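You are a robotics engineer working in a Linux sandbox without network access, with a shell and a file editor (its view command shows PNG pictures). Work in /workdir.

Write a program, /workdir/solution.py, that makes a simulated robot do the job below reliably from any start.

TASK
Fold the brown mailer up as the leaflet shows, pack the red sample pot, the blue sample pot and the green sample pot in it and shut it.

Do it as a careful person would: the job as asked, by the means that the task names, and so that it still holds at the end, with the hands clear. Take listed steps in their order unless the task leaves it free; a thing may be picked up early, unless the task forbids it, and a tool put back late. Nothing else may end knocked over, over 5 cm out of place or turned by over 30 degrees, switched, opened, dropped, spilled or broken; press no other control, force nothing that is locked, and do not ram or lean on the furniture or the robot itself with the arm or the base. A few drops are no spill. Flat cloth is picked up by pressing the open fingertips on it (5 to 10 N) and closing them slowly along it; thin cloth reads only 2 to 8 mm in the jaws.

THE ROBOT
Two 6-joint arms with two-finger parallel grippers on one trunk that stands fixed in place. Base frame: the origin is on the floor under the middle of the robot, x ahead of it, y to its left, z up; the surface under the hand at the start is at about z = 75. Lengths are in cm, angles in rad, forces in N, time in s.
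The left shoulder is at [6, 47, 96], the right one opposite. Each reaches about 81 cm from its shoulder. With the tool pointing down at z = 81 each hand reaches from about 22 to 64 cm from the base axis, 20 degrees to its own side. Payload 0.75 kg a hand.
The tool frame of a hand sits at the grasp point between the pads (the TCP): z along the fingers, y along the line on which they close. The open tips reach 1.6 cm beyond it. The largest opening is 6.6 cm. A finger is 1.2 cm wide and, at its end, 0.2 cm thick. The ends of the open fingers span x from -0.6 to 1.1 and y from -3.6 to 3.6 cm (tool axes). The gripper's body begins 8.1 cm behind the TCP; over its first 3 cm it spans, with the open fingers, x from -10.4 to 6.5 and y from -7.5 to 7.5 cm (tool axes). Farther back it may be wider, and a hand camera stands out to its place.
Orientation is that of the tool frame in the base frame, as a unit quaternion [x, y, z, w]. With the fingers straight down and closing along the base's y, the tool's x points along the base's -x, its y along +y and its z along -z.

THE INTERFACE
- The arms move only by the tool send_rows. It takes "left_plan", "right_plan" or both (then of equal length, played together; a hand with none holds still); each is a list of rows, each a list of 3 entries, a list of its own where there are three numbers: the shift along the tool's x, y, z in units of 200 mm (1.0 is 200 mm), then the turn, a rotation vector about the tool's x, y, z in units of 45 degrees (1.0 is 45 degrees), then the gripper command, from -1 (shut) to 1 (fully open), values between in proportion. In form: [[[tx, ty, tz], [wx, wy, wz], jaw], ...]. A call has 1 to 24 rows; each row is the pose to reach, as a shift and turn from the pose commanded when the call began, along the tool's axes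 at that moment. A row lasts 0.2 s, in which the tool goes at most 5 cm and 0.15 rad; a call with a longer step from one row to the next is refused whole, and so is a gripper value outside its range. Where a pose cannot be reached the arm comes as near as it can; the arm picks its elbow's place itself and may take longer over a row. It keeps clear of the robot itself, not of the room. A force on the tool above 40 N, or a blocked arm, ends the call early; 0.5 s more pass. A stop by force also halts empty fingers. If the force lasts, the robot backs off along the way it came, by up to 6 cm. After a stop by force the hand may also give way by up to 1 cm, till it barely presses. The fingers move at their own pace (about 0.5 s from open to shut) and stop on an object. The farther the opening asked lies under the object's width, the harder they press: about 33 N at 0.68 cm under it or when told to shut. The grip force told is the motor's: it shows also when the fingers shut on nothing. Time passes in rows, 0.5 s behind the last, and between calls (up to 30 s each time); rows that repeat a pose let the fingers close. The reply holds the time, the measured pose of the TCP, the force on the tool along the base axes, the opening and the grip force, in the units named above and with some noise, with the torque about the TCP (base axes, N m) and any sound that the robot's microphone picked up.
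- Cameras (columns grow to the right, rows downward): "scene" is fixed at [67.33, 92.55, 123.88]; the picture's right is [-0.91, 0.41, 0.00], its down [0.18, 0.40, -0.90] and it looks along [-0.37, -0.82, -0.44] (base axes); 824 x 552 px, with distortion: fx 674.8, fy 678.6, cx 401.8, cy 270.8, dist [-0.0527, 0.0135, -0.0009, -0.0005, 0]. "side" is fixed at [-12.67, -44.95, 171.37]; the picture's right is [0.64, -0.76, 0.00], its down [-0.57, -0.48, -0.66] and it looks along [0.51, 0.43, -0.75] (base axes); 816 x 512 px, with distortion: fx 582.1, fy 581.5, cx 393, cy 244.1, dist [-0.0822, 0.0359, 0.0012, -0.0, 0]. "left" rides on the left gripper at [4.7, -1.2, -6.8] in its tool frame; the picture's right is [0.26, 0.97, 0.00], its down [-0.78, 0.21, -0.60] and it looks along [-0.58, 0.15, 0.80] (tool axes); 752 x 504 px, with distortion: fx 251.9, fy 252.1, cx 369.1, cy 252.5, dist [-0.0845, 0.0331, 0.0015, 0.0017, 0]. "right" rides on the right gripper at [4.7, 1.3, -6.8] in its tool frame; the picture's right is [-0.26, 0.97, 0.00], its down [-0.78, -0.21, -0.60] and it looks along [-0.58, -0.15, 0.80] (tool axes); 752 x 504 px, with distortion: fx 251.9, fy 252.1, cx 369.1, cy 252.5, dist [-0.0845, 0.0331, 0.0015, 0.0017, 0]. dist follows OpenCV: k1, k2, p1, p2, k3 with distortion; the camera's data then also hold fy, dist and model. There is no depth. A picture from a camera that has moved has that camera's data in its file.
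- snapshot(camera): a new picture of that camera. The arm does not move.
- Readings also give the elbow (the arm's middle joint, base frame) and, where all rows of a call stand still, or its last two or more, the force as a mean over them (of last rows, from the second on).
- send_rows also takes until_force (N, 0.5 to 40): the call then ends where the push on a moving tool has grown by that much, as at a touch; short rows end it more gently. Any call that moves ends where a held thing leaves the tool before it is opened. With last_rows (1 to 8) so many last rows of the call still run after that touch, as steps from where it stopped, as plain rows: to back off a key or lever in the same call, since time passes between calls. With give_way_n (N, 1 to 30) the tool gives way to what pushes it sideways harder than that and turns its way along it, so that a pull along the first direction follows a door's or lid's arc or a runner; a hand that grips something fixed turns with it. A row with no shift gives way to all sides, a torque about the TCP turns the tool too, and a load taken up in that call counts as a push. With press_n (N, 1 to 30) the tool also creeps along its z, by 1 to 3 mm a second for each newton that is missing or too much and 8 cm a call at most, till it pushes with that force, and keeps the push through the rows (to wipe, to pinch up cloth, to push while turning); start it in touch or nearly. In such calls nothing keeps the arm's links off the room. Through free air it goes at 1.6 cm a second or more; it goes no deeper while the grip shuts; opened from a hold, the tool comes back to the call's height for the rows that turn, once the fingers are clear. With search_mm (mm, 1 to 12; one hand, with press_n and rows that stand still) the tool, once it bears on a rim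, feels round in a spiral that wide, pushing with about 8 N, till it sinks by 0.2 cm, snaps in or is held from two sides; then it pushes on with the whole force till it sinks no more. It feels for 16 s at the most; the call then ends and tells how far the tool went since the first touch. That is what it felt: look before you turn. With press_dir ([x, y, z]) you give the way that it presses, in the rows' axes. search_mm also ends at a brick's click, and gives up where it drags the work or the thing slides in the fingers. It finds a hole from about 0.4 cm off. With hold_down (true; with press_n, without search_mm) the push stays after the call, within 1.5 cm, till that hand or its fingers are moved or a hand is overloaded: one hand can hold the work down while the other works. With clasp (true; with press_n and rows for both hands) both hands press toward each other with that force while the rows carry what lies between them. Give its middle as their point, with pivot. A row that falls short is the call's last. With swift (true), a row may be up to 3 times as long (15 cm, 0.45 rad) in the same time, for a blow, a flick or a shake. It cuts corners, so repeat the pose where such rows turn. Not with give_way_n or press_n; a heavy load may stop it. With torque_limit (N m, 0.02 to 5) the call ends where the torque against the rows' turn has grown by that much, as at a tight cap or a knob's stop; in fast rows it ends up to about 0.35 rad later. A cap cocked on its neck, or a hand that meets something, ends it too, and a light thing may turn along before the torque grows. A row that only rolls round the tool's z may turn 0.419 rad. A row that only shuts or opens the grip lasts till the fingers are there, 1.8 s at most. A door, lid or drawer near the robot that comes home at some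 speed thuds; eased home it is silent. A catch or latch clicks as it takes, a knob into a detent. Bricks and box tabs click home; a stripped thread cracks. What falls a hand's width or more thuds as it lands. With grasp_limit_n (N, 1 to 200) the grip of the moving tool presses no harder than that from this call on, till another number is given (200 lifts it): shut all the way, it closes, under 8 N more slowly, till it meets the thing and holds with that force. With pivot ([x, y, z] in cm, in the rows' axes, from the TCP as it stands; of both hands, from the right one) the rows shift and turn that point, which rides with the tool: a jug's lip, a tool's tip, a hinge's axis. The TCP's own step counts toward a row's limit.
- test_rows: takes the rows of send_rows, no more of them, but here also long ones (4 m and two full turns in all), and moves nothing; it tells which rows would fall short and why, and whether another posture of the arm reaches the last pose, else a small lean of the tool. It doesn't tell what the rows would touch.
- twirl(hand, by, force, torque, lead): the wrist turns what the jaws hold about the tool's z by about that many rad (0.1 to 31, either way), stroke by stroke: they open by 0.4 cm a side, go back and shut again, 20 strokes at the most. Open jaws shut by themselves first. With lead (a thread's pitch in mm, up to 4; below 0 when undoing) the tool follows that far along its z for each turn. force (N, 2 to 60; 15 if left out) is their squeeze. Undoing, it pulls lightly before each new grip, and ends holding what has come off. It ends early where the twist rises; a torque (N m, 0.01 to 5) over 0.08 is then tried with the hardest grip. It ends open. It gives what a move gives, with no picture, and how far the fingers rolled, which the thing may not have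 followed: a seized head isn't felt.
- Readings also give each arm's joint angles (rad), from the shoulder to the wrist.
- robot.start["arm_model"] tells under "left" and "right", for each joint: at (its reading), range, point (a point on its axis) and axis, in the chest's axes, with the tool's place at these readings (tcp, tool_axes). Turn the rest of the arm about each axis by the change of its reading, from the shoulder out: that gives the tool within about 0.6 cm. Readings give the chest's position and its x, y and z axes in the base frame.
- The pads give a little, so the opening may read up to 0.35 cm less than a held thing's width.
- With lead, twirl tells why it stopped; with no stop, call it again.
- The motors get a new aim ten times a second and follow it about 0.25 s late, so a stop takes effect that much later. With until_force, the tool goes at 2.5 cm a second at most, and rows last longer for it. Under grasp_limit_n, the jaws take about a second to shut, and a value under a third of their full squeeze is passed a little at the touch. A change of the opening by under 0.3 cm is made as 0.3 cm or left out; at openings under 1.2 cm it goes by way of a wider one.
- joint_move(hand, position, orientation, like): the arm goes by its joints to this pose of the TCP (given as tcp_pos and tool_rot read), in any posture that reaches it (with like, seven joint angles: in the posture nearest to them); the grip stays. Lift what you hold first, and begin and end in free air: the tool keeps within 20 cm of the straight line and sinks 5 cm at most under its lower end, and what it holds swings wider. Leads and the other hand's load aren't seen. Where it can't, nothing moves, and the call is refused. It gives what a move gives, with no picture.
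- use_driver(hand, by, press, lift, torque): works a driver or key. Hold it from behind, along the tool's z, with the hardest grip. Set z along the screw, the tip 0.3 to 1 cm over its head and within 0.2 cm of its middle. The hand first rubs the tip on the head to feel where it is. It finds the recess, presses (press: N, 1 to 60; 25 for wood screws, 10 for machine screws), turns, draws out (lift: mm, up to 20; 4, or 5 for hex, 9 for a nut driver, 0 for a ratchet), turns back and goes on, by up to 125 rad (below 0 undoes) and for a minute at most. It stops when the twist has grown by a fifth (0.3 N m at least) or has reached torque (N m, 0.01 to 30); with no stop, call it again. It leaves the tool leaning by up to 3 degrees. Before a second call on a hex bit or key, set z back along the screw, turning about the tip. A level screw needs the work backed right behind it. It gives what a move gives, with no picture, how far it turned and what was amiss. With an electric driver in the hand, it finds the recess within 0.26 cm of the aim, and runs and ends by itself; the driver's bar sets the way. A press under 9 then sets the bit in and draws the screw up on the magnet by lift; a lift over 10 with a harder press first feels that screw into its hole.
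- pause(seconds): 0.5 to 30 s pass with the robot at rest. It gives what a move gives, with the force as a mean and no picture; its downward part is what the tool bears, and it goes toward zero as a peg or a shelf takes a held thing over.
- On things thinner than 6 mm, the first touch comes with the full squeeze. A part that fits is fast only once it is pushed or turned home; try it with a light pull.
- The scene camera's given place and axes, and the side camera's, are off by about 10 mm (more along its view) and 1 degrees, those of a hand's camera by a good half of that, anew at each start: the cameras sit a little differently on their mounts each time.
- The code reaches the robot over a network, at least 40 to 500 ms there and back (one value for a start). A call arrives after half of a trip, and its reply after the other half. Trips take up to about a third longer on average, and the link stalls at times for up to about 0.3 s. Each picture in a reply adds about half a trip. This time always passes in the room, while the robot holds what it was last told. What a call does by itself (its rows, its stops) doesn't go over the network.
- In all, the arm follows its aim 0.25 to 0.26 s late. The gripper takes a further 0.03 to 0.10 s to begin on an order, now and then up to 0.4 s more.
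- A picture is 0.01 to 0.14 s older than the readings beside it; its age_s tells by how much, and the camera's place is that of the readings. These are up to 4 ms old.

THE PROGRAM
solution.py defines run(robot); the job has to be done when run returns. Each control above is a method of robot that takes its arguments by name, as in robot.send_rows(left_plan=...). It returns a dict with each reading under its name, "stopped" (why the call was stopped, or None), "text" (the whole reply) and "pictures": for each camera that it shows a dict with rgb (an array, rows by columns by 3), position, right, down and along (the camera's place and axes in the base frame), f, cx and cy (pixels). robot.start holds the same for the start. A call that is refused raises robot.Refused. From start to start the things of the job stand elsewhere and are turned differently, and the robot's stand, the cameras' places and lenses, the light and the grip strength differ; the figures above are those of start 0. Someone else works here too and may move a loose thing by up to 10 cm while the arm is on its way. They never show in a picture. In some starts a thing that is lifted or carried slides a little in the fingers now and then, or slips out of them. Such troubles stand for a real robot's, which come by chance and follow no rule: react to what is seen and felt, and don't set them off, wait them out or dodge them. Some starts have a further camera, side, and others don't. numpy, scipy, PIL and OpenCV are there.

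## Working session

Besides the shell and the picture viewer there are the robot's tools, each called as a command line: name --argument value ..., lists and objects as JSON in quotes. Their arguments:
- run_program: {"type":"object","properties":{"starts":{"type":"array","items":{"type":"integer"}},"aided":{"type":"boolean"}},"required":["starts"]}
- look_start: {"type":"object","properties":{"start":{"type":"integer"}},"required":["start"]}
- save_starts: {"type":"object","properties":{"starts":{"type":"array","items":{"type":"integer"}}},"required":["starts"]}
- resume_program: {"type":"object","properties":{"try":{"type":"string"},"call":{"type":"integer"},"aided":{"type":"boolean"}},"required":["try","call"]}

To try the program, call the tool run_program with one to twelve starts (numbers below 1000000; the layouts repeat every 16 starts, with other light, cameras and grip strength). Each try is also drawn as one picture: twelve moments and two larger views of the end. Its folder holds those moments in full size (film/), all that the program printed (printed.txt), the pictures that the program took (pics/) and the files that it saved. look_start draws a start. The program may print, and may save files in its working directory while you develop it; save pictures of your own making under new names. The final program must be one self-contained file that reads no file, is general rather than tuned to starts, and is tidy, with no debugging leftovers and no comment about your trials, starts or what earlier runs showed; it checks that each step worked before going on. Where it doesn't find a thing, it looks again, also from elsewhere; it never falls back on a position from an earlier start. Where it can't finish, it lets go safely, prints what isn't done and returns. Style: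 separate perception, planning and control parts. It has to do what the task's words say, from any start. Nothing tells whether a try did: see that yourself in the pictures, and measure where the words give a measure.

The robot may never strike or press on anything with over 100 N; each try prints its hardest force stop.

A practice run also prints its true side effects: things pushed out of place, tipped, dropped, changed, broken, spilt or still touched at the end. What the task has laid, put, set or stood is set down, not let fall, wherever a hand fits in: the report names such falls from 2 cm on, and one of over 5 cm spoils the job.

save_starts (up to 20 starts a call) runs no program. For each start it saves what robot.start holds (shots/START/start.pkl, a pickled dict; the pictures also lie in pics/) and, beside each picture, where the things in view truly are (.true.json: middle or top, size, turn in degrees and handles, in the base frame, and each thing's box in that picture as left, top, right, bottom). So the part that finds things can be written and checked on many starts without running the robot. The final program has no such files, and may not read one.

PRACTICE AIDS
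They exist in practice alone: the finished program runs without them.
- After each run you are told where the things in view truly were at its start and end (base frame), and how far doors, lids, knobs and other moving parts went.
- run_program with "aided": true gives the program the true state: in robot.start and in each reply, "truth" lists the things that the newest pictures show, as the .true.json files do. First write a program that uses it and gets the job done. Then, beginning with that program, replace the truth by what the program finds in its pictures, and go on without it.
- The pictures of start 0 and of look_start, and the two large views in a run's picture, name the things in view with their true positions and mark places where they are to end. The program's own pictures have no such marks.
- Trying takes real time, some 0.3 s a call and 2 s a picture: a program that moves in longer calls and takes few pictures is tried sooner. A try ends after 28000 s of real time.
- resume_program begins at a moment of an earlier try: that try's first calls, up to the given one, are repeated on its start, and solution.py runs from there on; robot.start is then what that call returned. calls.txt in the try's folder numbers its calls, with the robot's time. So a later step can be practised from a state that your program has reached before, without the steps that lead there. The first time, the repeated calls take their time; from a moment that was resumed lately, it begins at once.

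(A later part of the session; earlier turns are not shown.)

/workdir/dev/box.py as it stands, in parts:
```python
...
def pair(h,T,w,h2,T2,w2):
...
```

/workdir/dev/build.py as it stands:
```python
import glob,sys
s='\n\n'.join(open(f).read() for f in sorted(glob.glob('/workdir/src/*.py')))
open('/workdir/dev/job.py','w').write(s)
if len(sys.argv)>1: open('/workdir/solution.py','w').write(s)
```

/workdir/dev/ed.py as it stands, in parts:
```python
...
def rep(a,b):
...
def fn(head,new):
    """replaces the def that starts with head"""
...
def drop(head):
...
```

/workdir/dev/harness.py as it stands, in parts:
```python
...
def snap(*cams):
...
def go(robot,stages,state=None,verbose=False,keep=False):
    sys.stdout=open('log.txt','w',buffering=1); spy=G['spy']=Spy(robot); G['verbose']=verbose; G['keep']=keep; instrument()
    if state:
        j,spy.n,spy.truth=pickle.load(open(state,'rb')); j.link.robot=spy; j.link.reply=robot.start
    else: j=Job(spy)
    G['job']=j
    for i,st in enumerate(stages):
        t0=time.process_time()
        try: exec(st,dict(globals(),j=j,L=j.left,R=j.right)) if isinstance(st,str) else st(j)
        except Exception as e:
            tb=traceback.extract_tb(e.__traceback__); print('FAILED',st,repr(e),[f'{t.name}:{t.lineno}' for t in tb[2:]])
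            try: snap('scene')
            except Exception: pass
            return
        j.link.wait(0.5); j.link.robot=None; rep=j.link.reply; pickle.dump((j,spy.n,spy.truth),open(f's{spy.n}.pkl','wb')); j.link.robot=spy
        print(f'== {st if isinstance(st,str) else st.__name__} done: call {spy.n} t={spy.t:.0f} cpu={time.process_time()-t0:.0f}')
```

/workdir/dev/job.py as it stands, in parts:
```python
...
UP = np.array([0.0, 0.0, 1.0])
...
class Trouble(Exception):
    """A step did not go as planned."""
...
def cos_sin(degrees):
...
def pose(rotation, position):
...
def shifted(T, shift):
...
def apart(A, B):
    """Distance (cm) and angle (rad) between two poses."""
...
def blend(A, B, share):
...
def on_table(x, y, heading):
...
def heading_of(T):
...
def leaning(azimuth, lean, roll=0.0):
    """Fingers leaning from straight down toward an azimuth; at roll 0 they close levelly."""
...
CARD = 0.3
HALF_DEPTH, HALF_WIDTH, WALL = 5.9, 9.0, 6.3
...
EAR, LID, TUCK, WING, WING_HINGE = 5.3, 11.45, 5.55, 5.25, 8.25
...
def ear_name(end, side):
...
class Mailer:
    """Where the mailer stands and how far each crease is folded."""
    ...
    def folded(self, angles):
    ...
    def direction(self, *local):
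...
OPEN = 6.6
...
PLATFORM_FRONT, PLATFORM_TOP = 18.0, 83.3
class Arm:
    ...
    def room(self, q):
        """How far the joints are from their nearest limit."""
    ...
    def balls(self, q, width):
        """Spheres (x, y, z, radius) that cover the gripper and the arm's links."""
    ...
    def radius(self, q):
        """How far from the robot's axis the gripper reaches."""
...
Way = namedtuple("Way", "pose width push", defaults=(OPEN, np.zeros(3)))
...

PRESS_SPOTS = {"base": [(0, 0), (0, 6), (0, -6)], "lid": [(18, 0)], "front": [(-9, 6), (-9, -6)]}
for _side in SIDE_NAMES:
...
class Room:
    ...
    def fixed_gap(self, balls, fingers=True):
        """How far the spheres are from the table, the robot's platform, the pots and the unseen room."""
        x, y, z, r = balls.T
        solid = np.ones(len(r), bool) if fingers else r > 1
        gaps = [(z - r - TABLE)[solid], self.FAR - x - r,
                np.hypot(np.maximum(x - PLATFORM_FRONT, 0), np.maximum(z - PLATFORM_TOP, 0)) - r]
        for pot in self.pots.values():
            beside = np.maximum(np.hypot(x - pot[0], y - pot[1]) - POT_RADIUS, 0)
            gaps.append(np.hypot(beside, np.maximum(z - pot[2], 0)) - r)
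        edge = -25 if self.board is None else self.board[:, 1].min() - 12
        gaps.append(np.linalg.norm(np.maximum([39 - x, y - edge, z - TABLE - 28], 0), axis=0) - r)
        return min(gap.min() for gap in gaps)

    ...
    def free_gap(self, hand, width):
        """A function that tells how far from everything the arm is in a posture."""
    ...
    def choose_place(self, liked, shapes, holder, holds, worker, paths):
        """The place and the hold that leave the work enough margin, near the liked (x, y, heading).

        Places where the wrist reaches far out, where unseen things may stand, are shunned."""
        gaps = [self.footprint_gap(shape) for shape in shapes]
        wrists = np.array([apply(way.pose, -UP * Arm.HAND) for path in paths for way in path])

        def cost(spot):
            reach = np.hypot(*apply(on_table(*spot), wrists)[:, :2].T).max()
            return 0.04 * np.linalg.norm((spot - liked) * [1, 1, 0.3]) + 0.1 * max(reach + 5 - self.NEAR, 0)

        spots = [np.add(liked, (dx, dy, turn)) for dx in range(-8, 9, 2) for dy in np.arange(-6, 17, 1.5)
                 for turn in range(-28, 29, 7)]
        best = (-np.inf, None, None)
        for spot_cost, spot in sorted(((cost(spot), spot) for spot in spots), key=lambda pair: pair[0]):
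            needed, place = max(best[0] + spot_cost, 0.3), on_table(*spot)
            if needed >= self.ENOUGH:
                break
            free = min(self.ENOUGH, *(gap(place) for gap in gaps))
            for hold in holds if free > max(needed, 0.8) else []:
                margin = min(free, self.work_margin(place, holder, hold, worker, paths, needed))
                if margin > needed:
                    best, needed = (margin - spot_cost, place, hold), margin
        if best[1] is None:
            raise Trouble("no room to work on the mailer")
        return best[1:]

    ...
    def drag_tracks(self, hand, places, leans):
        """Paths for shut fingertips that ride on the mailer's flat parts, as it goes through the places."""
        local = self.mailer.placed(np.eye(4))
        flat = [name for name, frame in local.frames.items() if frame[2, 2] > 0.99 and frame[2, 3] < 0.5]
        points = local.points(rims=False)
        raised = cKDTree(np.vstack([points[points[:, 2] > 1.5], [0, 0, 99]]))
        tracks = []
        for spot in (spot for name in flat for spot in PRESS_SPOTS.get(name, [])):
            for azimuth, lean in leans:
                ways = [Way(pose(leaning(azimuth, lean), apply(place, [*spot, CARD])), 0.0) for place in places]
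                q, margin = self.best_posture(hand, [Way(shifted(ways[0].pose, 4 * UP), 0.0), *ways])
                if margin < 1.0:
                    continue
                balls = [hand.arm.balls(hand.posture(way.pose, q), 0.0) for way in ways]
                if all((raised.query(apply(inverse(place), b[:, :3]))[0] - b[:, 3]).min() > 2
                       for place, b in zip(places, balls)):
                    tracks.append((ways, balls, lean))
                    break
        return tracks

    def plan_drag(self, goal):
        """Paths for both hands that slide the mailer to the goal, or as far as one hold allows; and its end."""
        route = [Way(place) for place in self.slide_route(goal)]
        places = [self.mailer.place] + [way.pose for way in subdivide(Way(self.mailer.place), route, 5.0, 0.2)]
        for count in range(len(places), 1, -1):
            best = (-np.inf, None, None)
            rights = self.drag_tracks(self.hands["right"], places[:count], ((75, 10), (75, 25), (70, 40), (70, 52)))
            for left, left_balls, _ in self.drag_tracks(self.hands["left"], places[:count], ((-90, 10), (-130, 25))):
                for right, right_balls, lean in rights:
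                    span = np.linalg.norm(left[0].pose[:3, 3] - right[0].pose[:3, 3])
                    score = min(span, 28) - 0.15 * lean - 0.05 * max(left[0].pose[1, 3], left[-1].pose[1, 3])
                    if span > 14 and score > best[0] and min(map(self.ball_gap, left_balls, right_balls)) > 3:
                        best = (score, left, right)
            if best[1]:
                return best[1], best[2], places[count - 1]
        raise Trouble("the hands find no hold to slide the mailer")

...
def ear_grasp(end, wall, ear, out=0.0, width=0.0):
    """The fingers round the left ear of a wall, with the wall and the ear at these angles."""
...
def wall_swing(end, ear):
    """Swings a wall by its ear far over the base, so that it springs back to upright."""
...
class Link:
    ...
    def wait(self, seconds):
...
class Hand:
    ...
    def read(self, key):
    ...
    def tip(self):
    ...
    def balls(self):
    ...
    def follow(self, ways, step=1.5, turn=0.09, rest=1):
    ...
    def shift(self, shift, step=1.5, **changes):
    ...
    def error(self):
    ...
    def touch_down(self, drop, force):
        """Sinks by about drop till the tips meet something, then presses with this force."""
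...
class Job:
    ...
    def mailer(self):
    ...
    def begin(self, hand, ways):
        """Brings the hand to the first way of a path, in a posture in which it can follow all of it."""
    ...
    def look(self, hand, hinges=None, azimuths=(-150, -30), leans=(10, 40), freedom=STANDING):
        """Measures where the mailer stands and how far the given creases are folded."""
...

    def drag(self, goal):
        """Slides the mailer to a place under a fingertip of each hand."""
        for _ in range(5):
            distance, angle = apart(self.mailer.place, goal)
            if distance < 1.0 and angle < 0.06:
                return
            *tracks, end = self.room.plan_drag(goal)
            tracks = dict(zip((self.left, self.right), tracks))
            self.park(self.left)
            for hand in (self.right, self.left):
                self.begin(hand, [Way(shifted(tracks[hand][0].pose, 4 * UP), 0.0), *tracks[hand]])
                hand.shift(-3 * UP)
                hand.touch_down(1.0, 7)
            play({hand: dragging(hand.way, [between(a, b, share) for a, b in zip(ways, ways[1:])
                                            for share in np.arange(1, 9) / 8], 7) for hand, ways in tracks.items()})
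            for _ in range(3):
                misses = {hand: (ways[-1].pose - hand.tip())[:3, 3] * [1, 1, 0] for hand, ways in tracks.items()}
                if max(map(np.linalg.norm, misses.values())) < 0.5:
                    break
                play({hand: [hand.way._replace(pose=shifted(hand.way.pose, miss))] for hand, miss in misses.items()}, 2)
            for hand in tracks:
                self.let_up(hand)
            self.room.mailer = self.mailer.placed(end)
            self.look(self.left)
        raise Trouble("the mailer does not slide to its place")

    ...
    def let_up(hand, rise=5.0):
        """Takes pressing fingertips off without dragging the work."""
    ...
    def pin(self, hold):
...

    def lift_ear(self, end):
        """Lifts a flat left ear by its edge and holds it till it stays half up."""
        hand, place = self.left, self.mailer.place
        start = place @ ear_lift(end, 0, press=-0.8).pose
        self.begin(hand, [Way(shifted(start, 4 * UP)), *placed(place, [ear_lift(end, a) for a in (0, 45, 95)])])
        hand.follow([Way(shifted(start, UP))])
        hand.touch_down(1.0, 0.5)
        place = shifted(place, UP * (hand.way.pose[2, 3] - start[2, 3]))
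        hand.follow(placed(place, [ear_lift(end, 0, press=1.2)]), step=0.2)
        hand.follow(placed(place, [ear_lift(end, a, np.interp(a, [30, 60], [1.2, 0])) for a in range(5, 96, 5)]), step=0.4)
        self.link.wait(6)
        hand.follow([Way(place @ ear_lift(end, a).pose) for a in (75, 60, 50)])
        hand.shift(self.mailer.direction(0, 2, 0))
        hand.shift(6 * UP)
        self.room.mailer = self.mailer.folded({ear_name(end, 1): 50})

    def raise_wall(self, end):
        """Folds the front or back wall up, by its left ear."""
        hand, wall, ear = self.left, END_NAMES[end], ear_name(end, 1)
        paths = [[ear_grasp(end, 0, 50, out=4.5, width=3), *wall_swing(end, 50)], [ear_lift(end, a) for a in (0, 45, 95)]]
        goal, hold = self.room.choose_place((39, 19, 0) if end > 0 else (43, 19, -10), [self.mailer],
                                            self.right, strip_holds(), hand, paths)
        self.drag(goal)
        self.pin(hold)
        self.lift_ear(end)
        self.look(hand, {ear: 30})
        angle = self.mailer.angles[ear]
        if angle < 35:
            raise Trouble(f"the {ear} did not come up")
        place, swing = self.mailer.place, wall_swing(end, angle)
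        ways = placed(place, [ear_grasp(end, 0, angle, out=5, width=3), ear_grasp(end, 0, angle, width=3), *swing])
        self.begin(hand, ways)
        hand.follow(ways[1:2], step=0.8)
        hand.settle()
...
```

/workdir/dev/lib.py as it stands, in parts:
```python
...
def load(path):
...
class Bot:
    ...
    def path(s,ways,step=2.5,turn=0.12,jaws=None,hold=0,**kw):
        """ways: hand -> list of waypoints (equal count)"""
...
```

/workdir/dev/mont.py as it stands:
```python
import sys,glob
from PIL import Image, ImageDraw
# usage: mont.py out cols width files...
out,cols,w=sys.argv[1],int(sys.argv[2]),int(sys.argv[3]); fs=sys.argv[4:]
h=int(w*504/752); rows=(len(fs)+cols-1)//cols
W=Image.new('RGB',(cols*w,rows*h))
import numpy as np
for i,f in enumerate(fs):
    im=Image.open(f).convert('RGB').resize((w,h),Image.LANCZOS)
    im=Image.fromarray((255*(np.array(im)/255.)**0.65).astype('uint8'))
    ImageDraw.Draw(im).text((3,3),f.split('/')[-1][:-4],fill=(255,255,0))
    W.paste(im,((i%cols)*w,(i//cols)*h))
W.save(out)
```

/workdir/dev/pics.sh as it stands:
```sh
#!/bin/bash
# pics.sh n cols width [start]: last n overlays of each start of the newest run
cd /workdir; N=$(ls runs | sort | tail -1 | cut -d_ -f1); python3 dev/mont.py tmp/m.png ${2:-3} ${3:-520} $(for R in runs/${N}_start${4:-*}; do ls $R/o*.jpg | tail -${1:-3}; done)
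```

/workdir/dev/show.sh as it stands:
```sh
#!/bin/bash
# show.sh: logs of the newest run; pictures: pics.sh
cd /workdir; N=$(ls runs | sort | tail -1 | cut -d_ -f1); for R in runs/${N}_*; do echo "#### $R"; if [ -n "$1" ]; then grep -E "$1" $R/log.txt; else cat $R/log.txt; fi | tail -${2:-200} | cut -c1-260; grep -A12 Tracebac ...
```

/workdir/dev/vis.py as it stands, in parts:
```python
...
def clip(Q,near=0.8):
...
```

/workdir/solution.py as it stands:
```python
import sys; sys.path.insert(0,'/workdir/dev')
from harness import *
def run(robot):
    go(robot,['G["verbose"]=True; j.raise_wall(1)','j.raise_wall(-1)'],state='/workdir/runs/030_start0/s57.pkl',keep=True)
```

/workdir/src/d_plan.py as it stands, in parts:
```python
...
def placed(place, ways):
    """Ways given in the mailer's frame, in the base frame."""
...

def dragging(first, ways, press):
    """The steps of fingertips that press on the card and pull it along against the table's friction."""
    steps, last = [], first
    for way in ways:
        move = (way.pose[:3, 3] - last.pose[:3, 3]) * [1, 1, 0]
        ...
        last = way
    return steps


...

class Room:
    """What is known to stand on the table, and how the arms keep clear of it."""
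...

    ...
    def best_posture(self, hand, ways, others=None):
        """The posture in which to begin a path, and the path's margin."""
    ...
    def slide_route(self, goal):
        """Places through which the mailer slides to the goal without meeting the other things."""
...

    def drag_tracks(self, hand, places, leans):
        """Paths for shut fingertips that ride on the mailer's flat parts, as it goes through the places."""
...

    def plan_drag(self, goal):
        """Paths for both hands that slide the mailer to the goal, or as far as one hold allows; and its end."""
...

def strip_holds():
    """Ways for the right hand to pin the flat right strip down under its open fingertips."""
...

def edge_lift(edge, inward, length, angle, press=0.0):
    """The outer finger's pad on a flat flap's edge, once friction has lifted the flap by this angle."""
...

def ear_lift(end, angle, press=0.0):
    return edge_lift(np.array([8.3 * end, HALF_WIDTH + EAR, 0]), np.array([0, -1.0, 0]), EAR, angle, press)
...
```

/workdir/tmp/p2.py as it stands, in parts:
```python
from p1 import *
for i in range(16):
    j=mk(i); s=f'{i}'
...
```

resume_program --try "030_start0" --call 57 --aided true

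```text
start 0: the program ran to its end; ended at 95 s after 14 calls; force stops 0; side effects: mailer left front ear is still touched; mailer right back ear is still touched; picture: runs/031_start0/film.png
truly, at the start (base frame, cm): brown mailer middle [29.0, 29.6, 75.1], turned -120.0 degrees; red sample pot middle [24.1, -0.9, 77.2], turned -91.0 degrees; brown mailer inside top [29.3, 29.4, 75.3], turned -120.0 degrees; blue sample pot middle [31.6, -1.0, 77.2], turned -91.0 degrees; green sample pot middle [39.1, -1.2, 77.2], turned -91.0 degrees; sample board middle [31.6, -1.0, 75.2], turned -91.0 degrees; brown mailer left outer wall middle [35.2, 40.4, 75.1], turned to -0.0 degrees (shut 90.0, open 0.0); brown mailer right lid wing middle [39.3, 11.4, 75.1], turned to 0.0 degrees (shut 90.0, open 0.0); brown mailer left wall top middle [36.9, 43.4, 75.1], turned to 0.0 degrees (shut 90.0, open 0.0); brown mailer left back ear middle [42.5, 35.2, 75.1], turned to 0.0 degrees (shut 90.0, open 0.0); brown mailer left inner wall middle [38.6, 46.4, 75.1], turned to 0.0 degrees (shut 90.0, open 0.0); brown mailer left front ear middle [27.0, 44.1, 75.1], turned to -0.0 degrees (shut 90.0, open 0.0); brown mailer back wall middle [36.8, 25.0, 75.1], turned to -0.0 degrees (shut 90.0, open 0.0); brown mailer right back ear middle [30.9, 15.0, 75.1], turned to 0.0 degrees (shut 90.0, open 0.0); brown mailer front wall middle [21.1, 34.0, 75.1], turned to 0.0 degrees (shut 90.0, open 0.0); old toothbrush middle [43.0, -21.0, 75.8], turned -86.0 degrees
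truly, at the end (base frame, cm): brown mailer middle [30.6, 28.5, 75.1], turned -106.0 degrees; red sample pot middle [24.1, -0.9, 77.2], turned -91.0 degrees; brown mailer inside top [31.0, 28.4, 75.3], turned -106.0 degrees; blue sample pot middle [31.6, -1.0, 77.2], turned -91.0 degrees; green sample pot middle [39.1, -1.2, 77.2], turned -91.0 degrees; brown mailer left front ear middle [25.3, 42.2, 75.1], turned to -0.0 degrees (shut 90.0, open 0.0); brown mailer right back ear middle [35.9, 14.9, 75.1], turned to -0.1 degrees (shut 90.0, open 0.0); brown mailer right lid wing middle [44.9, 13.4, 75.2], turned to 0.1 degrees (shut 90.0, open 0.0); brown mailer left outer wall middle [34.1, 40.5, 75.2], turned to 0.0 degrees (shut 90.0, open 0.0); brown mailer right outer wall middle [27.1, 16.5, 75.2], turned to 0.0 degrees (shut 90.0, open 0.0); brown mailer right wall top middle [26.1, 13.2, 75.2], turned to -0.0 degrees (shut 90.0, open 0.0); brown mailer left wall top middle [35.0, 43.9, 75.2], turned to 0.0 degrees (shut 90.0, open 0.0); brown mailer front wall middle [21.9, 31.0, 75.1], turned to 0.0 degrees (shut 90.0, open 0.0); brown mailer right inner wall middle [25.2, 9.9, 75.2], turned to -0.0 degrees (shut 90.0, open 0.0); brown mailer back wall middle [39.3, 26.0, 75.1], turned to -0.0 degrees (shut 90.0, open 0.0); brown mailer left inner wall middle [36.0, 47.2, 75.2], turned to -0.0 degrees (shut 90.0, open 0.0)
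truly, parts that move: brown mailer left outer wall turns from 90 (shut) to 0 (open) degrees: -0 at the start, -0 to -0 on the way, 0 at the end; brown mailer right lid wing turns from 90 (shut) to 0 (open) degrees: 0 at the start, 0 to 0.1 on the way, 0.1 at the end; brown mailer left wall top turns from 90 (shut) to 0 (open) degrees: 0 at the start, 0 to 0 on the way, 0 at the end; brown mailer left back ear turns from 90 (shut) to 0 (open) degrees: 0 at the start, 0 to 0 on the way, 0 at the end; brown mailer left inner wall turns from 90 (shut) to 0 (open) degrees: 0 at the start, 0 to 0 on the way, -0 at the end; brown mailer left front ear turns from 90 (shut) to 0 (open) degrees: -0 at the start, -0.2 to -0 on the way, -0 at the end; brown mailer back wall turns from 90 (shut) to 0 (open) degrees: -0 at the start, -0 to -0 on the way, -0 at the end; brown mailer right back ear turns from 90 (shut) to 0 (open) degrees: 0 at the start, -0.1 to 0 on the way, -0.1 at the end
```

```bash
cd /workdir && dev/show.sh | grep -v -E "change|let_up"; dev/pics.sh 6 3 520
```

```text
#### runs/031_start0
  place [31. 28.  0.]
  [61] shift r tip [  8.7 -11.4   1.2] err [ 0.1 -0.   0.1] felt [ 1. -3.  3.] w 0.0
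  [62] shift r tip [  8.7 -11.3   0.4] err [ 0.1 -0.1 -0.4] felt [ 0. -1.  0.] w 0.0
  [63] shift r tip [  8.6 -11.5   0.3] err [0.2 0.1 0.1] felt [ -0.   2. -10.] w 0.0
  [66] shift l tip [-8.9 11.3  1.2] err [0.1 0.1 0.1] felt [-1. -0. -3.] w 0.0
  [67] shift l tip [-8.8 11.4  0.2] err [ 0.   0.  -0.2] felt [ 2.  0. -4.] w 0.0
  [68] shift l tip [-8.8 11.4  0.2] err [ 0.  -0.  -0.5] felt [  5.   0. -14.] w 0.0
  [69] shift l tip [-8.8 11.4  0.3] err [-0.  -0.  -0.1] felt [-0.  0.  3.] w 0.0
  [70] send_rows None ["left hand out of reach, approached as far as the arm can: row 12 (row 12: the arm would meet the robot's body; short by 0.4 cm and 0.0 rad)"]
FAILED G["verbose"]=True; j.raise_wall(1) Trouble('a move was stopped: out of reach') ['raise_wall:1399', 'drag:1351', 'play:1204']
   TRUE [30.6, 28.5] -16.0 tilt0 
```

```bash
cd /workdir && python3 - <<'E'
import sys; sys.path.insert(0,'dev')
from ed import *
rep("np.maximum(z - PLATFORM_TOP, 0)) - r]","np.maximum(z - PLATFORM_TOP, 0)) - r - 1.5]")
rep("0.1 * max(reach + 5 - self.NEAR, 0)","0.1 * np.clip(reach + 5 - self.NEAR, 0, 7)")
rep("""        best = (-np.inf, None, None)
        for spot_cost, spot in sorted(((cost(spot), spot) for spot in spots), key=lambda pair: pair[0]):
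""","""        here = np.r_[self.mailer.place[:2, 3], heading_of(self.mailer.place)]
        ranked = sorted([(cost(here) - 0.3, here), *((cost(spot), spot) for spot in spots)], key=lambda pair: pair[0])
        best = (-np.inf, None, None)
        for spot_cost, spot in ranked:
""")
rep("""            for azimuth, lean in leans:
                ways = [Way(pose(leaning(azimuth, lean), apply""","""            for azimuth, lean, roll in leans:
                ways = [Way(pose(leaning(azimuth, lean, roll), apply""")
rep("""            rights = self.drag_tracks(self.hands["right"], places[:count], ((75, 10), (75, 25), (70, 40), (70, 52)))
            for left, left_balls, _ in self.drag_tracks(self.hands["left"], places[:count], ((-90, 10), (-130, 25))):
""","""            rights = self.drag_tracks(self.hands["right"], places[:count], RIGHT_PRESSES)
            for left, left_balls, _ in self.drag_tracks(self.hands["left"], places[:count], LEFT_PRESSES):
""")
rep("PRESS_SPOTS = {",'''LEFT_PRESSES = [(-90, 10, 0), (-130, 25, 0)]
RIGHT_PRESSES = [(azimuth, lean, roll) for lean in (10, 22, 34, 44, 54) for azimuth, roll in ((70, 0), (95, 0), (80, 90))]
PRESS_SPOTS = {''')
E
python3 dev/build.py; cd tmp; sed -i 's/for i in range(16)/for i in (0,1,2,4,6,7,8,10,13)/' p2.py; timeout 500 python3 p2.py
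```

```text
0 [37.  29.5  0. ] L[-8.8 11.4] R[  8.8 -11.4] 34 [ 31.67  29.57 -20.  ] 1s [ 43.  28. -17.] L[-9.  6.] R[  3.  -19.5] 22 all 1s
1 [39. 13. 21.] L[-9.  6.] R[  3.  -19.5] 22 all 1s [47.  14.5 -3. ] L[-8.8 11.4] R[ -3.  -19.5] 10 all 3s
2 [39. 28.  0.] L[18.  0.] R[ -3.  -19.5] 22 all 0s [49.  20.5  4. ] L[-3.  19.5] R[ -8.8 -11.4] 44 [45.84 28.65  7.03] 1s
4 [39. 22.  0.] L[18.  0.] R[ -8.8 -11.4] 10 all 2s [ 39.  13. -24.] L[-8.8 11.4] R[ -3.  -19.5] 10 all 1s
6 [39.  23.5  0. ] L[-8.8 11.4] R[ -3.  -19.5] 10 all 0s [ 45.   23.5 -10. ] L[-8.8 11.4] R[ -3.  -19.5] 10 all 2s
7 [31. 13. -7.] L[-3.  12.5] R[  3.  -19.5] 34 all 2s [ 39.  13. -24.] L[ 3.  19.5] R[  3.  -19.5] 22 all 3s
8 the hands find no hold to slide the mailer 1s the hands find no hold to slide the mailer 2s
10 the hands find no hold to slide the mailer 1s [ 39.   26.5 -24. ] L[ 3.  19.5] R[  8.8 -11.4] 44 all 1s
13 [35. 13.  7.] L[18. -0.] R[ -8.8 -11.4] 10 all 2s [ 39.  13. -24.] L[-8.8 11.4] R[ -3.  -19.5] 10 all 3s
```

resume_program --try "030_start0" --call 57 --aided true

```text
start 0: the program ran to its end; ended at 223 s after 101 calls; force stops 0; side effects: mailer right inner is still touched; picture: runs/032_start0/film.png
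truly, at the start (base frame, cm): brown mailer middle [29.0, 29.6, 75.1], turned -120.0 degrees; red sample pot middle [24.1, -0.9, 77.2], turned -91.0 degrees; brown mailer inside top [29.3, 29.4, 75.3], turned -120.0 degrees; blue sample pot middle [31.6, -1.0, 77.2], turned -91.0 degrees; green sample pot middle [39.1, -1.2, 77.2], turned -91.0 degrees; sample board middle [31.6, -1.0, 75.2], turned -91.0 degrees; brown mailer left outer wall middle [35.2, 40.4, 75.1], turned to -0.0 degrees (shut 90.0, open 0.0); brown mailer right lid wing middle [39.3, 11.4, 75.1], turned to 0.0 degrees (shut 90.0, open 0.0); brown mailer left wall top middle [36.9, 43.4, 75.1], turned to 0.0 degrees (shut 90.0, open 0.0); brown mailer left back ear middle [42.5, 35.2, 75.1], turned to 0.0 degrees (shut 90.0, open 0.0); brown mailer left inner wall middle [38.6, 46.4, 75.1], turned to 0.0 degrees (shut 90.0, open 0.0); brown mailer left front ear middle [27.0, 44.1, 75.1], turned to -0.0 degrees (shut 90.0, open 0.0); brown mailer back wall middle [36.8, 25.0, 75.1], turned to -0.0 degrees (shut 90.0, open 0.0); brown mailer right back ear middle [30.9, 15.0, 75.1], turned to 0.0 degrees (shut 90.0, open 0.0); brown mailer front wall middle [21.1, 34.0, 75.1], turned to 0.0 degrees (shut 90.0, open 0.0); old toothbrush middle [43.0, -21.0, 75.8], turned -86.0 degrees
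truly, at the end (base frame, cm): brown mailer middle [40.0, 27.0, 75.2], turned -91.0 degrees; red sample pot middle [24.1, -0.9, 77.2], turned -91.0 degrees; brown mailer inside top [40.4, 27.0, 75.3], turned -91.0 degrees; blue sample pot middle [31.6, -1.0, 77.2], turned -91.0 degrees; green sample pot middle [39.1, -1.2, 77.2], turned -91.0 degrees; brown mailer right inner wall middle [39.7, 7.6, 75.1], turned to 0.8 degrees (shut 90.0, open 0.0); brown mailer right wall top middle [39.7, 11.0, 75.1], turned to -0.7 degrees (shut 90.0, open 0.0); brown mailer right outer wall middle [39.8, 14.5, 75.2], turned to -0.0 degrees (shut 90.0, open 0.0); brown mailer right back ear middle [48.7, 15.3, 75.2], turned to 0.1 degrees (shut 90.0, open 0.0); sample board middle [31.6, -1.0, 75.2], turned -91.0 degrees; brown mailer right front ear middle [30.9, 15.6, 75.2], turned to 0.0 degrees (shut 90.0, open 0.0); brown mailer right lid wing middle [57.8, 16.2, 75.2], turned to 0.2 degrees (shut 90.0, open 0.0); brown mailer back wall middle [49.1, 26.9, 75.2], turned to -0.1 degrees (shut 90.0, open 0.0); brown mailer front wall middle [31.0, 27.2, 75.2], turned to 0.1 degrees (shut 90.0, open 0.0); brown mailer left outer wall middle [40.2, 39.5, 75.2], turned to 0.0 degrees (shut 90.0, open 0.0); brown mailer left wall top middle [40.2, 43.0, 75.2], turned to 0.0 degrees (shut 90.0, open 0.0)
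truly, parts that move: brown mailer left outer wall turns from 90 (shut) to 0 (open) degrees: -0 at the start, -0 to -0 on the way, 0 at the end; brown mailer right lid wing turns from 90 (shut) to 0 (open) degrees: 0 at the start, 0 to 0.2 on the way, 0.2 at the end; brown mailer left wall top turns from 90 (shut) to 0 (open) degrees: 0 at the start, 0 to 0 on the way, 0 at the end; brown mailer left back ear turns from 90 (shut) to 0 (open) degrees: 0 at the start, -0.1 to 0.2 on the way, -0 at the end; brown mailer left inner wall turns from 90 (shut) to 0 (open) degrees: 0 at the start, 0 to 0 on the way, 0 at the end; brown mailer left front ear turns from 90 (shut) to 0 (open) degrees: -0 at the start, -0.1 to 0.1 on the way, 0.1 at the end; brown mailer back wall turns from 90 (shut) to 0 (open) degrees: -0 at the start, -0.1 to -0 on the way, -0.1 at the end; brown mailer right back ear turns from 90 (shut) to 0 (open) degrees: 0 at the start, -0.1 to 0.1 on the way, 0.1 at the end
```

```bash
cd /workdir && dev/show.sh | grep -v -E "change|let_up|shift"; dev/pics.sh 6 3 520
```

```text
#### runs/032_start0
  place [39. 28.  0.]
  [83] fit#1 m=1.00 e=176 [ 31.5  28.6 -21.2]  | TRUE [31.7, 28.3] -21.0 tilt0 
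  [111] fit#2 m=1.00 e=235 [ 34.8  28.9 -13. ]  | TRUE [35.3, 28.8] -13.0 tilt0 
  [136] fit#3 m=1.00 e=214 [39.7 27.8 -1. ]  | TRUE [40.0, 27.6] -1.0 tilt0 
  [139] pin r tip [  0.1 -19.5   1.4] err [-0.1  0.  -0.1] felt [ 0.  1. -1.] w 6.6
  [144] lift_ear l tip [ 8.3 11.9  1.6] err [ 0. -0.  0.] felt [ 0. -0. -1.] w 6.6
  [148] lift_ear l tip [ 8.7 10.3  0.5] err [-0.4 -0.5 -0.2] felt [-1. -1. -3.] w 6.6
  [150] lift_ear l tip [8.1 4.4 5. ] err [0.2 0.9 0.1] felt [-0.  0.  1.] w 6.6
  [152] lift_ear l tip [8.2 9.  4.1] err [0.1 0.1 0.3] felt [-1.  0.  2.] w 6.6
  [157] fit#4 m=1.00 e=217 [39.6 27.2 -1.1] lbe=4 | TRUE [40.0, 27.0] -1.0 tilt0 
FAILED G["verbose"]=True; j.raise_wall(1) Trouble('the left back ear did not come up') ['raise_wall:1409']
   TRUE [40.0, 27.0] -1.0 tilt0 
```

```bash
cd /workdir && cp -r src tmp/src_dual && python3 - <<'E'
import sys; sys.path.insert(0,'dev')
from ed import *
drop("    def drag_tracks"); drop("    def plan_drag"); drop("def dragging")
p='src/d_plan.py'; s=open(p).read(); a=s.index("LEFT_PRESSES = "); b=s.index("class Room:"); open(p,'w').write(s[:a]+s[b:])
rep("def strip_holds():",'''def drag_presses():
    """Where two fingertips can turn the blank: on a narrow panel, which rubs the table close to them."""
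    return [pose(leaning(azimuth, 0), [0, v, CARD]) for v in (12.45, -12.45, -19.3) for azimuth in (90, -90)]


def dragging(path, press):
    """The steps of fingertips that slide the blank along a path of tip poses (base frame).

    The blank only turns while it slides, so a turn on the spot is made with strokes to and fro."""
    poses = []
    for a, b in zip(path, path[1:]):
        distance, angle = apart(a, b)
        strokes = int(np.ceil(max(0, 35 * angle - distance - 1) / 5))
        count = int(max(distance / 0.7, 10 * strokes, angle / 0.04)) + 1
        for share in np.arange(1, count + 1) / count:
            T = blend(a, b, share)
            poses.append(shifted(T, T[:3, 0] * np.sign(T[1, 0]) * 1.25 * (1 - np.cos(2 * np.pi * strokes * share))))
    moves = np.diff([T[:3, 3] for T in (path[0], *poses)], axis=0)
    pulls = 0.3 * press * moves / np.maximum(np.linalg.norm(moves, axis=1, keepdims=True), 0.2)
    return [Way(T, OPEN, pull - press * UP) for T, pull in zip(poses, pulls)]


def strip_holds():''')
fn("    def drag(self, goal)",'''
    def drag(self, goal):
        """Slides the mailer to a place under the left hand's open fingertips."""
        hand = self.left
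        for _ in range(6):
            distance, angle = apart(self.mailer.place, goal)
            if distance < 1.0 and angle < 0.06:
                return
            places = [self.mailer.place, *self.room.slide_route(goal)]
            paths = [[Way(place @ press) for place in places] for press in drag_presses()]
            path = max(paths, key=lambda ways: min(self.room.best_posture(hand, ways)[1], 3))
            self.begin(hand, [Way(shifted(path[0].pose, 4 * UP)), *path])
            hand.shift(-3 * UP)
            hand.touch_down(1.0, 10)
            sunk = UP * (hand.way.pose[2, 3] - path[0].pose[2, 3])
            hand.follow(dragging([shifted(way.pose, sunk) for way in path], 10))
            hand.shift(hand.error() * [1, 1, 0])
            self.let_up(hand)
            self.room.mailer = self.mailer.placed(goal)
            self.look(hand)
        raise Trouble("the mailer does not slide to its place")
''')
fn("def edge_lift",'''
def edge_lift(edge, inward, length, angle):
    """The outer finger's pad against a flat flap's edge, once friction has lifted the flap by this angle."""
    R = leaning(np.degrees(np.arctan2(inward[1], inward[0])), 10, -90)
    c, s = cos_sin(angle)
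    outward, onward = UP * s - inward * c, UP * c + inward * s
    pad = edge + inward * length + outward * (length - np.interp(angle, [60, 90], [0, 0.5]))
    push = onward * np.interp(angle, [0, 35], [0, 1.5]) - outward * np.interp(angle, [10, 60], [2.5, 1.0])
    return Way(pose(R, pad + R[:, 1] * np.sign(R[2, 1]) * OPEN / 2), OPEN, push)
''')
fn("def ear_lift",'''
def ear_lift(end, angle):
    return edge_lift(np.array([8.3 * end, HALF_WIDTH + EAR, 0]), np.array([0, -1.0, 0]), EAR, angle)
''')
fn("    def lift_ear",'''
    def lift_ear(self, end):
        """Lifts a flat left ear by its edge and holds it till it stays half up."""
        hand, outward = self.left, self.mailer.direction(0, 1, 0)
        arc = placed(self.mailer.place, [ear_lift(end, angle) for angle in range(0, 96, 5)])
        start = shifted(arc[0].pose, 0.8 * outward)
        self.begin(hand, [Way(shifted(start, 4 * UP)), *arc])
        hand.follow([Way(shifted(start, UP))])
        hand.touch_down(1.0, 0.5)
        hand.shift(-0.9 * outward, step=0.1, push=arc[0].push - 0.3 * UP)
        met = hand.tip()[:3, 3] - arc[0].pose[:3, 3]
        arc = [way._replace(pose=shifted(way.pose, met)) for way in arc]
        hand.follow(arc, step=0.4)
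        self.link.wait(6)
        hand.follow([Way(way.pose) for way in arc[15:9:-1]])
        hand.shift(2 * outward)
        hand.shift(6 * UP)
        self.room.mailer = self.mailer.folded({ear_name(end, 1): 50})
''')
rep("        self.pin(hold)\n","        self.pin(hold)\n        self.look(hand)\n")
E
python3 dev/build.py
```

```text
(no output)
```

resume_program --try "030_start0" --call 57 --aided true

```text
start 0: the program ran to its end; ended at 194 s after 78 calls; force stops 0; side effects: mailer right inner is still touched; picture: runs/033_start0/film.png
truly, at the start (base frame, cm): brown mailer middle [29.0, 29.6, 75.1], turned -120.0 degrees; red sample pot middle [24.1, -0.9, 77.2], turned -91.0 degrees; brown mailer inside top [29.3, 29.4, 75.3], turned -120.0 degrees; blue sample pot middle [31.6, -1.0, 77.2], turned -91.0 degrees; green sample pot middle [39.1, -1.2, 77.2], turned -91.0 degrees; sample board middle [31.6, -1.0, 75.2], turned -91.0 degrees; brown mailer left outer wall middle [35.2, 40.4, 75.1], turned to -0.0 degrees (shut 90.0, open 0.0); brown mailer right lid wing middle [39.3, 11.4, 75.1], turned to 0.0 degrees (shut 90.0, open 0.0); brown mailer left wall top middle [36.9, 43.4, 75.1], turned to 0.0 degrees (shut 90.0, open 0.0); brown mailer left back ear middle [42.5, 35.2, 75.1], turned to 0.0 degrees (shut 90.0, open 0.0); brown mailer left inner wall middle [38.6, 46.4, 75.1], turned to 0.0 degrees (shut 90.0, open 0.0); brown mailer left front ear middle [27.0, 44.1, 75.1], turned to -0.0 degrees (shut 90.0, open 0.0); brown mailer back wall middle [36.8, 25.0, 75.1], turned to -0.0 degrees (shut 90.0, open 0.0); brown mailer right back ear middle [30.9, 15.0, 75.1], turned to 0.0 degrees (shut 90.0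, open 0.0); brown mailer front wall middle [21.1, 34.0, 75.1], turned to 0.0 degrees (shut 90.0, open 0.0); old toothbrush middle [43.0, -21.0, 75.8], turned -86.0 degrees
truly, at the end (base frame, cm): brown mailer middle [39.2, 26.4, 75.2], turned -92.0 degrees; red sample pot middle [24.2, -1.7, 77.2], turned -94.0 degrees; brown mailer inside top [39.6, 26.4, 75.3], turned -92.0 degrees; blue sample pot middle [31.7, -2.3, 77.2], turned -94.0 degrees; green sample pot middle [39.1, -2.7, 77.2], turned -93.0 degrees; brown mailer right inner wall middle [38.4, 7.0, 75.1], turned to 0.6 degrees (shut 90.0, open 0.0); brown mailer right wall top middle [38.5, 10.4, 75.1], turned to -0.6 degrees (shut 90.0, open 0.0); brown mailer right outer wall middle [38.7, 13.9, 75.2], turned to -0.0 degrees (shut 90.0, open 0.0); sample board middle [31.7, -2.3, 75.2], turned -94.0 degrees; brown mailer right back ear middle [47.6, 14.4, 75.2], turned to 0.0 degrees (shut 90.0, open 0.0); brown mailer right front ear middle [29.8, 15.2, 75.2], turned to 0.0 degrees (shut 90.0, open 0.0); brown mailer right lid wing middle [56.8, 15.1, 75.2], turned to 0.0 degrees (shut 90.0, open 0.0); brown mailer back wall middle [48.3, 26.0, 75.2], turned to -0.1 degrees (shut 90.0, open 0.0); brown mailer front wall middle [30.2, 26.8, 75.2], turned to 0.1 degrees (shut 90.0, open 0.0); brown mailer left back ear middle [48.6, 36.4, 77.4], turned to 58.3 degrees (shut 90.0, open 0.0); blue cold water paddle middle [70.0, 34.8, 95.0], turned to -0.0 degrees (shut 0.0, open 20.0)
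truly, parts that move: brown mailer left outer wall turns from 90 (shut) to 0 (open) degrees: -0 at the start, -0.1 to -0 on the way, 0 at the end; brown mailer right lid wing turns from 90 (shut) to 0 (open) degrees: 0 at the start, 0 to 0 on the way, 0 at the end; brown mailer left wall top turns from 90 (shut) to 0 (open) degrees: 0 at the start, 0 to 0.7 on the way, 0.3 at the end; brown mailer left back ear turns from 90 (shut) to 0 (open) degrees: 0 at the start, 0 to 102 on the way, 58.3 at the end; brown mailer left inner wall turns from 90 (shut) to 0 (open) degrees: 0 at the start, -0.1 to 0 on the way, -0.1 at the end; brown mailer left front ear turns from 90 (shut) to 0 (open) degrees: -0 at the start, -0 to 0.1 on the way, 0.1 at the end; brown mailer back wall turns from 90 (shut) to 0 (open) degrees: -0 at the start, -0.1 to -0 on the way, -0.1 at the end; brown mailer right back ear turns from 90 (shut) to 0 (open) degrees: 0 at the start, 0 to 0.1 on the way, 0 at the end
```

```bash
cd /workdir && dev/show.sh | grep -v -E "change|let_up"; dev/pics.sh 6 3 520
```

```text
#### runs/033_start0
  place [39. 28.  0.]
  [59] shift l tip [ 0.1 12.4  1.2] err [-0.1  0.1  0.1] felt [-0.  0. -3.] w 6.6
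  [60] shift l tip [-0.1 12.4  0.1] err [ 0.1  0.  -0.1] felt [ 1.  0. -1.] w 6.6
  [61] shift l tip [-0.1 12.4  0.1] err [ 0.1  0.  -0.5] felt [ 2.  1. -8.] w 6.6
  [62] shift l tip [-0.2 12.4  0.1] err [0.2 0.  0. ] felt [-0. -0. -4.] w 6.57
  [64] drag l tip [ 3.5 14.4  0.1] err [0.2 0.3 0. ] felt [ 1. -1.  3.] w 6.6
  [65] shift l tip [ 3.8 14.6  0.1] err [0.1 0.5 0. ] felt [ 2. -0.  1.] w 6.6
  [68] shift l tip [ 3.7 14.7  4.9] err [ 0.1 -0.1  0.2] felt [-0. -0.  0.] w 6.6
  [71] fit#1 m=1.00 e=224 [ 34.4  25.8 -19.6]  | TRUE [34.5, 25.9] -20.0 tilt0 
  [73] shift l tip [-0.1 12.4  1.2] err [0.1 0.1 0.1] felt [-0.  0.  2.] w 6.6
  [74] shift l tip [-0.  12.5  0.1] err [ 0.  -0.  -0.1] felt [ 0. -0.  1.] w 6.6
  [75] shift l tip [-0.  12.5  0.1] err [ 0.  -0.  -0.4] felt [ 2.  0. -4.] w 6.6
  [76] shift l tip [-0.1 12.4  0.1] err [0.1 0.  0. ] felt [-0.  0. -7.] w 6.55
  [78] drag l tip [-0.6 15.   0.1] err [ 0.   0.3 -0. ] felt [ 1. -1. -7.] w 6.6
  [79] shift l tip [-0.5 15.   0.1] err [-0.   0.7 -0. ] felt [ 1. -0. -6.] w 6.6
  [82] shift l tip [-0.5 15.3  5. ] err [-0.  -0.2  0.1] felt [ 1. -0. -5.] w 6.6
  [85] fit#2 m=1.00 e=204 [36.8 25.2 -8.8]  | TRUE [37.0, 25.3] -9.0 tilt0 
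  [87] shift l tip [-0.1 12.4  1.1] err [0.1 0.  0.2] felt [-1.  0.  5.] w 6.6
  [88] shift l tip [-0.  12.5  0.1] err [ 0.  -0.  -0.1] felt [ 1. -0. -5.] w 6.6
  [89] shift l tip [ 0.  12.5  0.1] err [-0.  -0.  -0.4] felt [  2.  -0. -10.] w 6.6
  [90] shift l tip [-0.  12.5  0.1] err [ 0.  -0.1  0. ] felt [  0.  -0. -12.] w 6.55
  [91] drag l tip [-0.3 15.9  0.1] err [ 0.2 -0.5 -0.1] felt [-0. -0. -5.] w 6.6
  [92] shift l tip [-0.2 15.8  0.1] err [ 0.3 -0.9  0. ] felt [ 1. -1. -8.] w 6.6
  [95] shift l tip [-0.3 15.6  5. ] err [0.1 0.1 0.1] felt [0. 0. 1.] w 6.6
  [98] fit#3 m=1.00 e=206 [37.6 27.9 -5.4]  | TRUE [37.8, 28.0] -6.0 tilt0 
  [100] shift l tip [-0.1 12.6  1.1] err [ 0.1 -0.1  0.2] felt [-0. -0.  2.] w 6.6
  [101] shift l tip [-0.1 12.6  0.1] err [ 0.1 -0.1 -0.1] felt [-0. -0.  2.] w 6.6
  [102] shift l tip [-0.1 12.6  0.1] err [ 0.1 -0.1 -0.4] felt [ 2. -0. -4.] w 6.6
  [103] shift l tip [-0.1 12.6  0.1] err [ 0.1 -0.1 -0. ] felt [-0. -0. -7.] w 6.55
  [104] drag l tip [-0.1 11.9  0. ] err [0.3 0.8 0. ] felt [-0. -1. -0.] w 6.6
  [105] shift l tip [ 0.2 12.1  0.1] err [0.4 1.4 0. ] felt [0. 1. 1.] w 6.58
  [108] shift l tip [ 0.  12.   5.1] err [ 0.1  0.1 -0.1] felt [0. 0. 3.] w 6.6
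  [111] fit#4 m=1.00 e=198 [38.8 27.4 -1. ]  | TRUE [38.9, 27.4] -1.0 tilt0 
  [113] pin r tip [  0.  -19.5   1. ] err [-0.   0.   0.3] felt [0. 1. 0.] w 6.6
  [114] shift r tip [ -0.1 -19.4   0.3] err [ 0.1 -0.1 -0.3] felt [-0. -1.  1.] w 6.6
  [115] shift r tip [ -0.2 -19.9   0.2] err [0.2 0.4 0.1] felt [-1. -3. -8.] w 6.57
  [118] fit#5 m=1.00 e=186 [38.6 26.9 -0.9]  | TRUE [38.8, 26.9] -1.0 tilt0 
  [120] lift_ear l tip [ 8.3 11.9  1.5] err [ 0.  -0.1  0.1] felt [-1.  0.  1.] w 6.6
  [121] shift l tip [ 8.1 12.   0.3] err [ 0.2 -0.1 -0.1] felt [ 1. -0. -2.] w 6.6
  [122] shift l tip [ 8.  12.   0.3] err [ 0.3 -0.1 -0.3] felt [ 3. -1. -4.] w 6.6
  [123] shift l tip [ 8.1 12.   0.4] err [ 0.2 -0.1 -0.1] felt [ 2. -1. -3.] w 6.6
  [124] shift l tip [ 8.6 10.6  0.7] err [-0.3  0.4 -0.5] felt [ 1. -3. -7.] w 6.6
  [126] lift_ear l tip [8.6 4.  5.9] err [ 0.   0.8 -0.4] felt [ 1. -1. -4.] w 6.6
  [128] lift_ear l tip [8.7 8.8 4.8] err [-0.  -0.1 -0. ] felt [ 0. -0. -2.] w 6.6
  [129] shift l tip [ 8.5 10.7  4.4] err [0.2 0.  0.4] felt [-0.  0.  0.] w 6.6
  [130] shift l tip [ 8.6 10.8 10.5] err [ 0.1 -0.2  0.2] felt [ 1. -0. -2.] w 6.6
  [133] fit#6 m=1.00 e=242 [38.8 26.2 -2.3] lbe=58 | TRUE [39.2, 26.4] -2.0 tilt0 lbe=58
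FAILED G["verbose"]=True; j.raise_wall(1) Trouble('no free way for the left arm') ['raise_wall:1375', 'begin:1207', 'travel:1198', 'route:799']
   TRUE [39.2, 26.4] -2.0 tilt0 lbe=58
```

```bash
cd /workdir && python3 - <<'E'
s=open('dev/harness.py').read()
s=s.replace("            try: snap('scene')","            j.link.robot=None; pickle.dump((j,spy.n,spy.truth),open('fail.pkl','wb')); j.link.robot=spy\n            try: snap('scene')")
open('dev/harness.py','w').write(s)
E
cat > tmp/p3.py <<'E'
from p1 import *
j=pickle.load(open('/workdir/runs/030_start0/s57.pkl','rb'))[0]; L=j.left; j.room.mailer=Mailer(on_table(38.8,26.2,-2.3),{'left back ear':58})
ways=placed(j.mailer.place,[ear_grasp(1,0,58,out=5,width=3),*wall_swing(1,58)])
q,m=j.room.best_posture(L,ways); print(q,m,L.arm.radius(q)); b=L.arm.balls(q,3); print(j.room.free_gap(L,3)(q),j.room.fixed_gap(b),(b[:,0]+b[:,3]).max(),(b[:,2]-b[:,3]).min(),L.arm.limits.ravel())
E
cd tmp; python3 p3.py
```

```text
[-0.02  0.86  1.2  -2.69 -1.68  2.84] 1.4451779474741357 79.62050833247768
1.4451779474741357 1.4451779474741357 65.55482205252586 80.05122243154548 [-3.05  3.05 -1.82  1.22  0.03  3.11 -3.05  3.05 -1.83  2.2  -3.05  3.05]
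```

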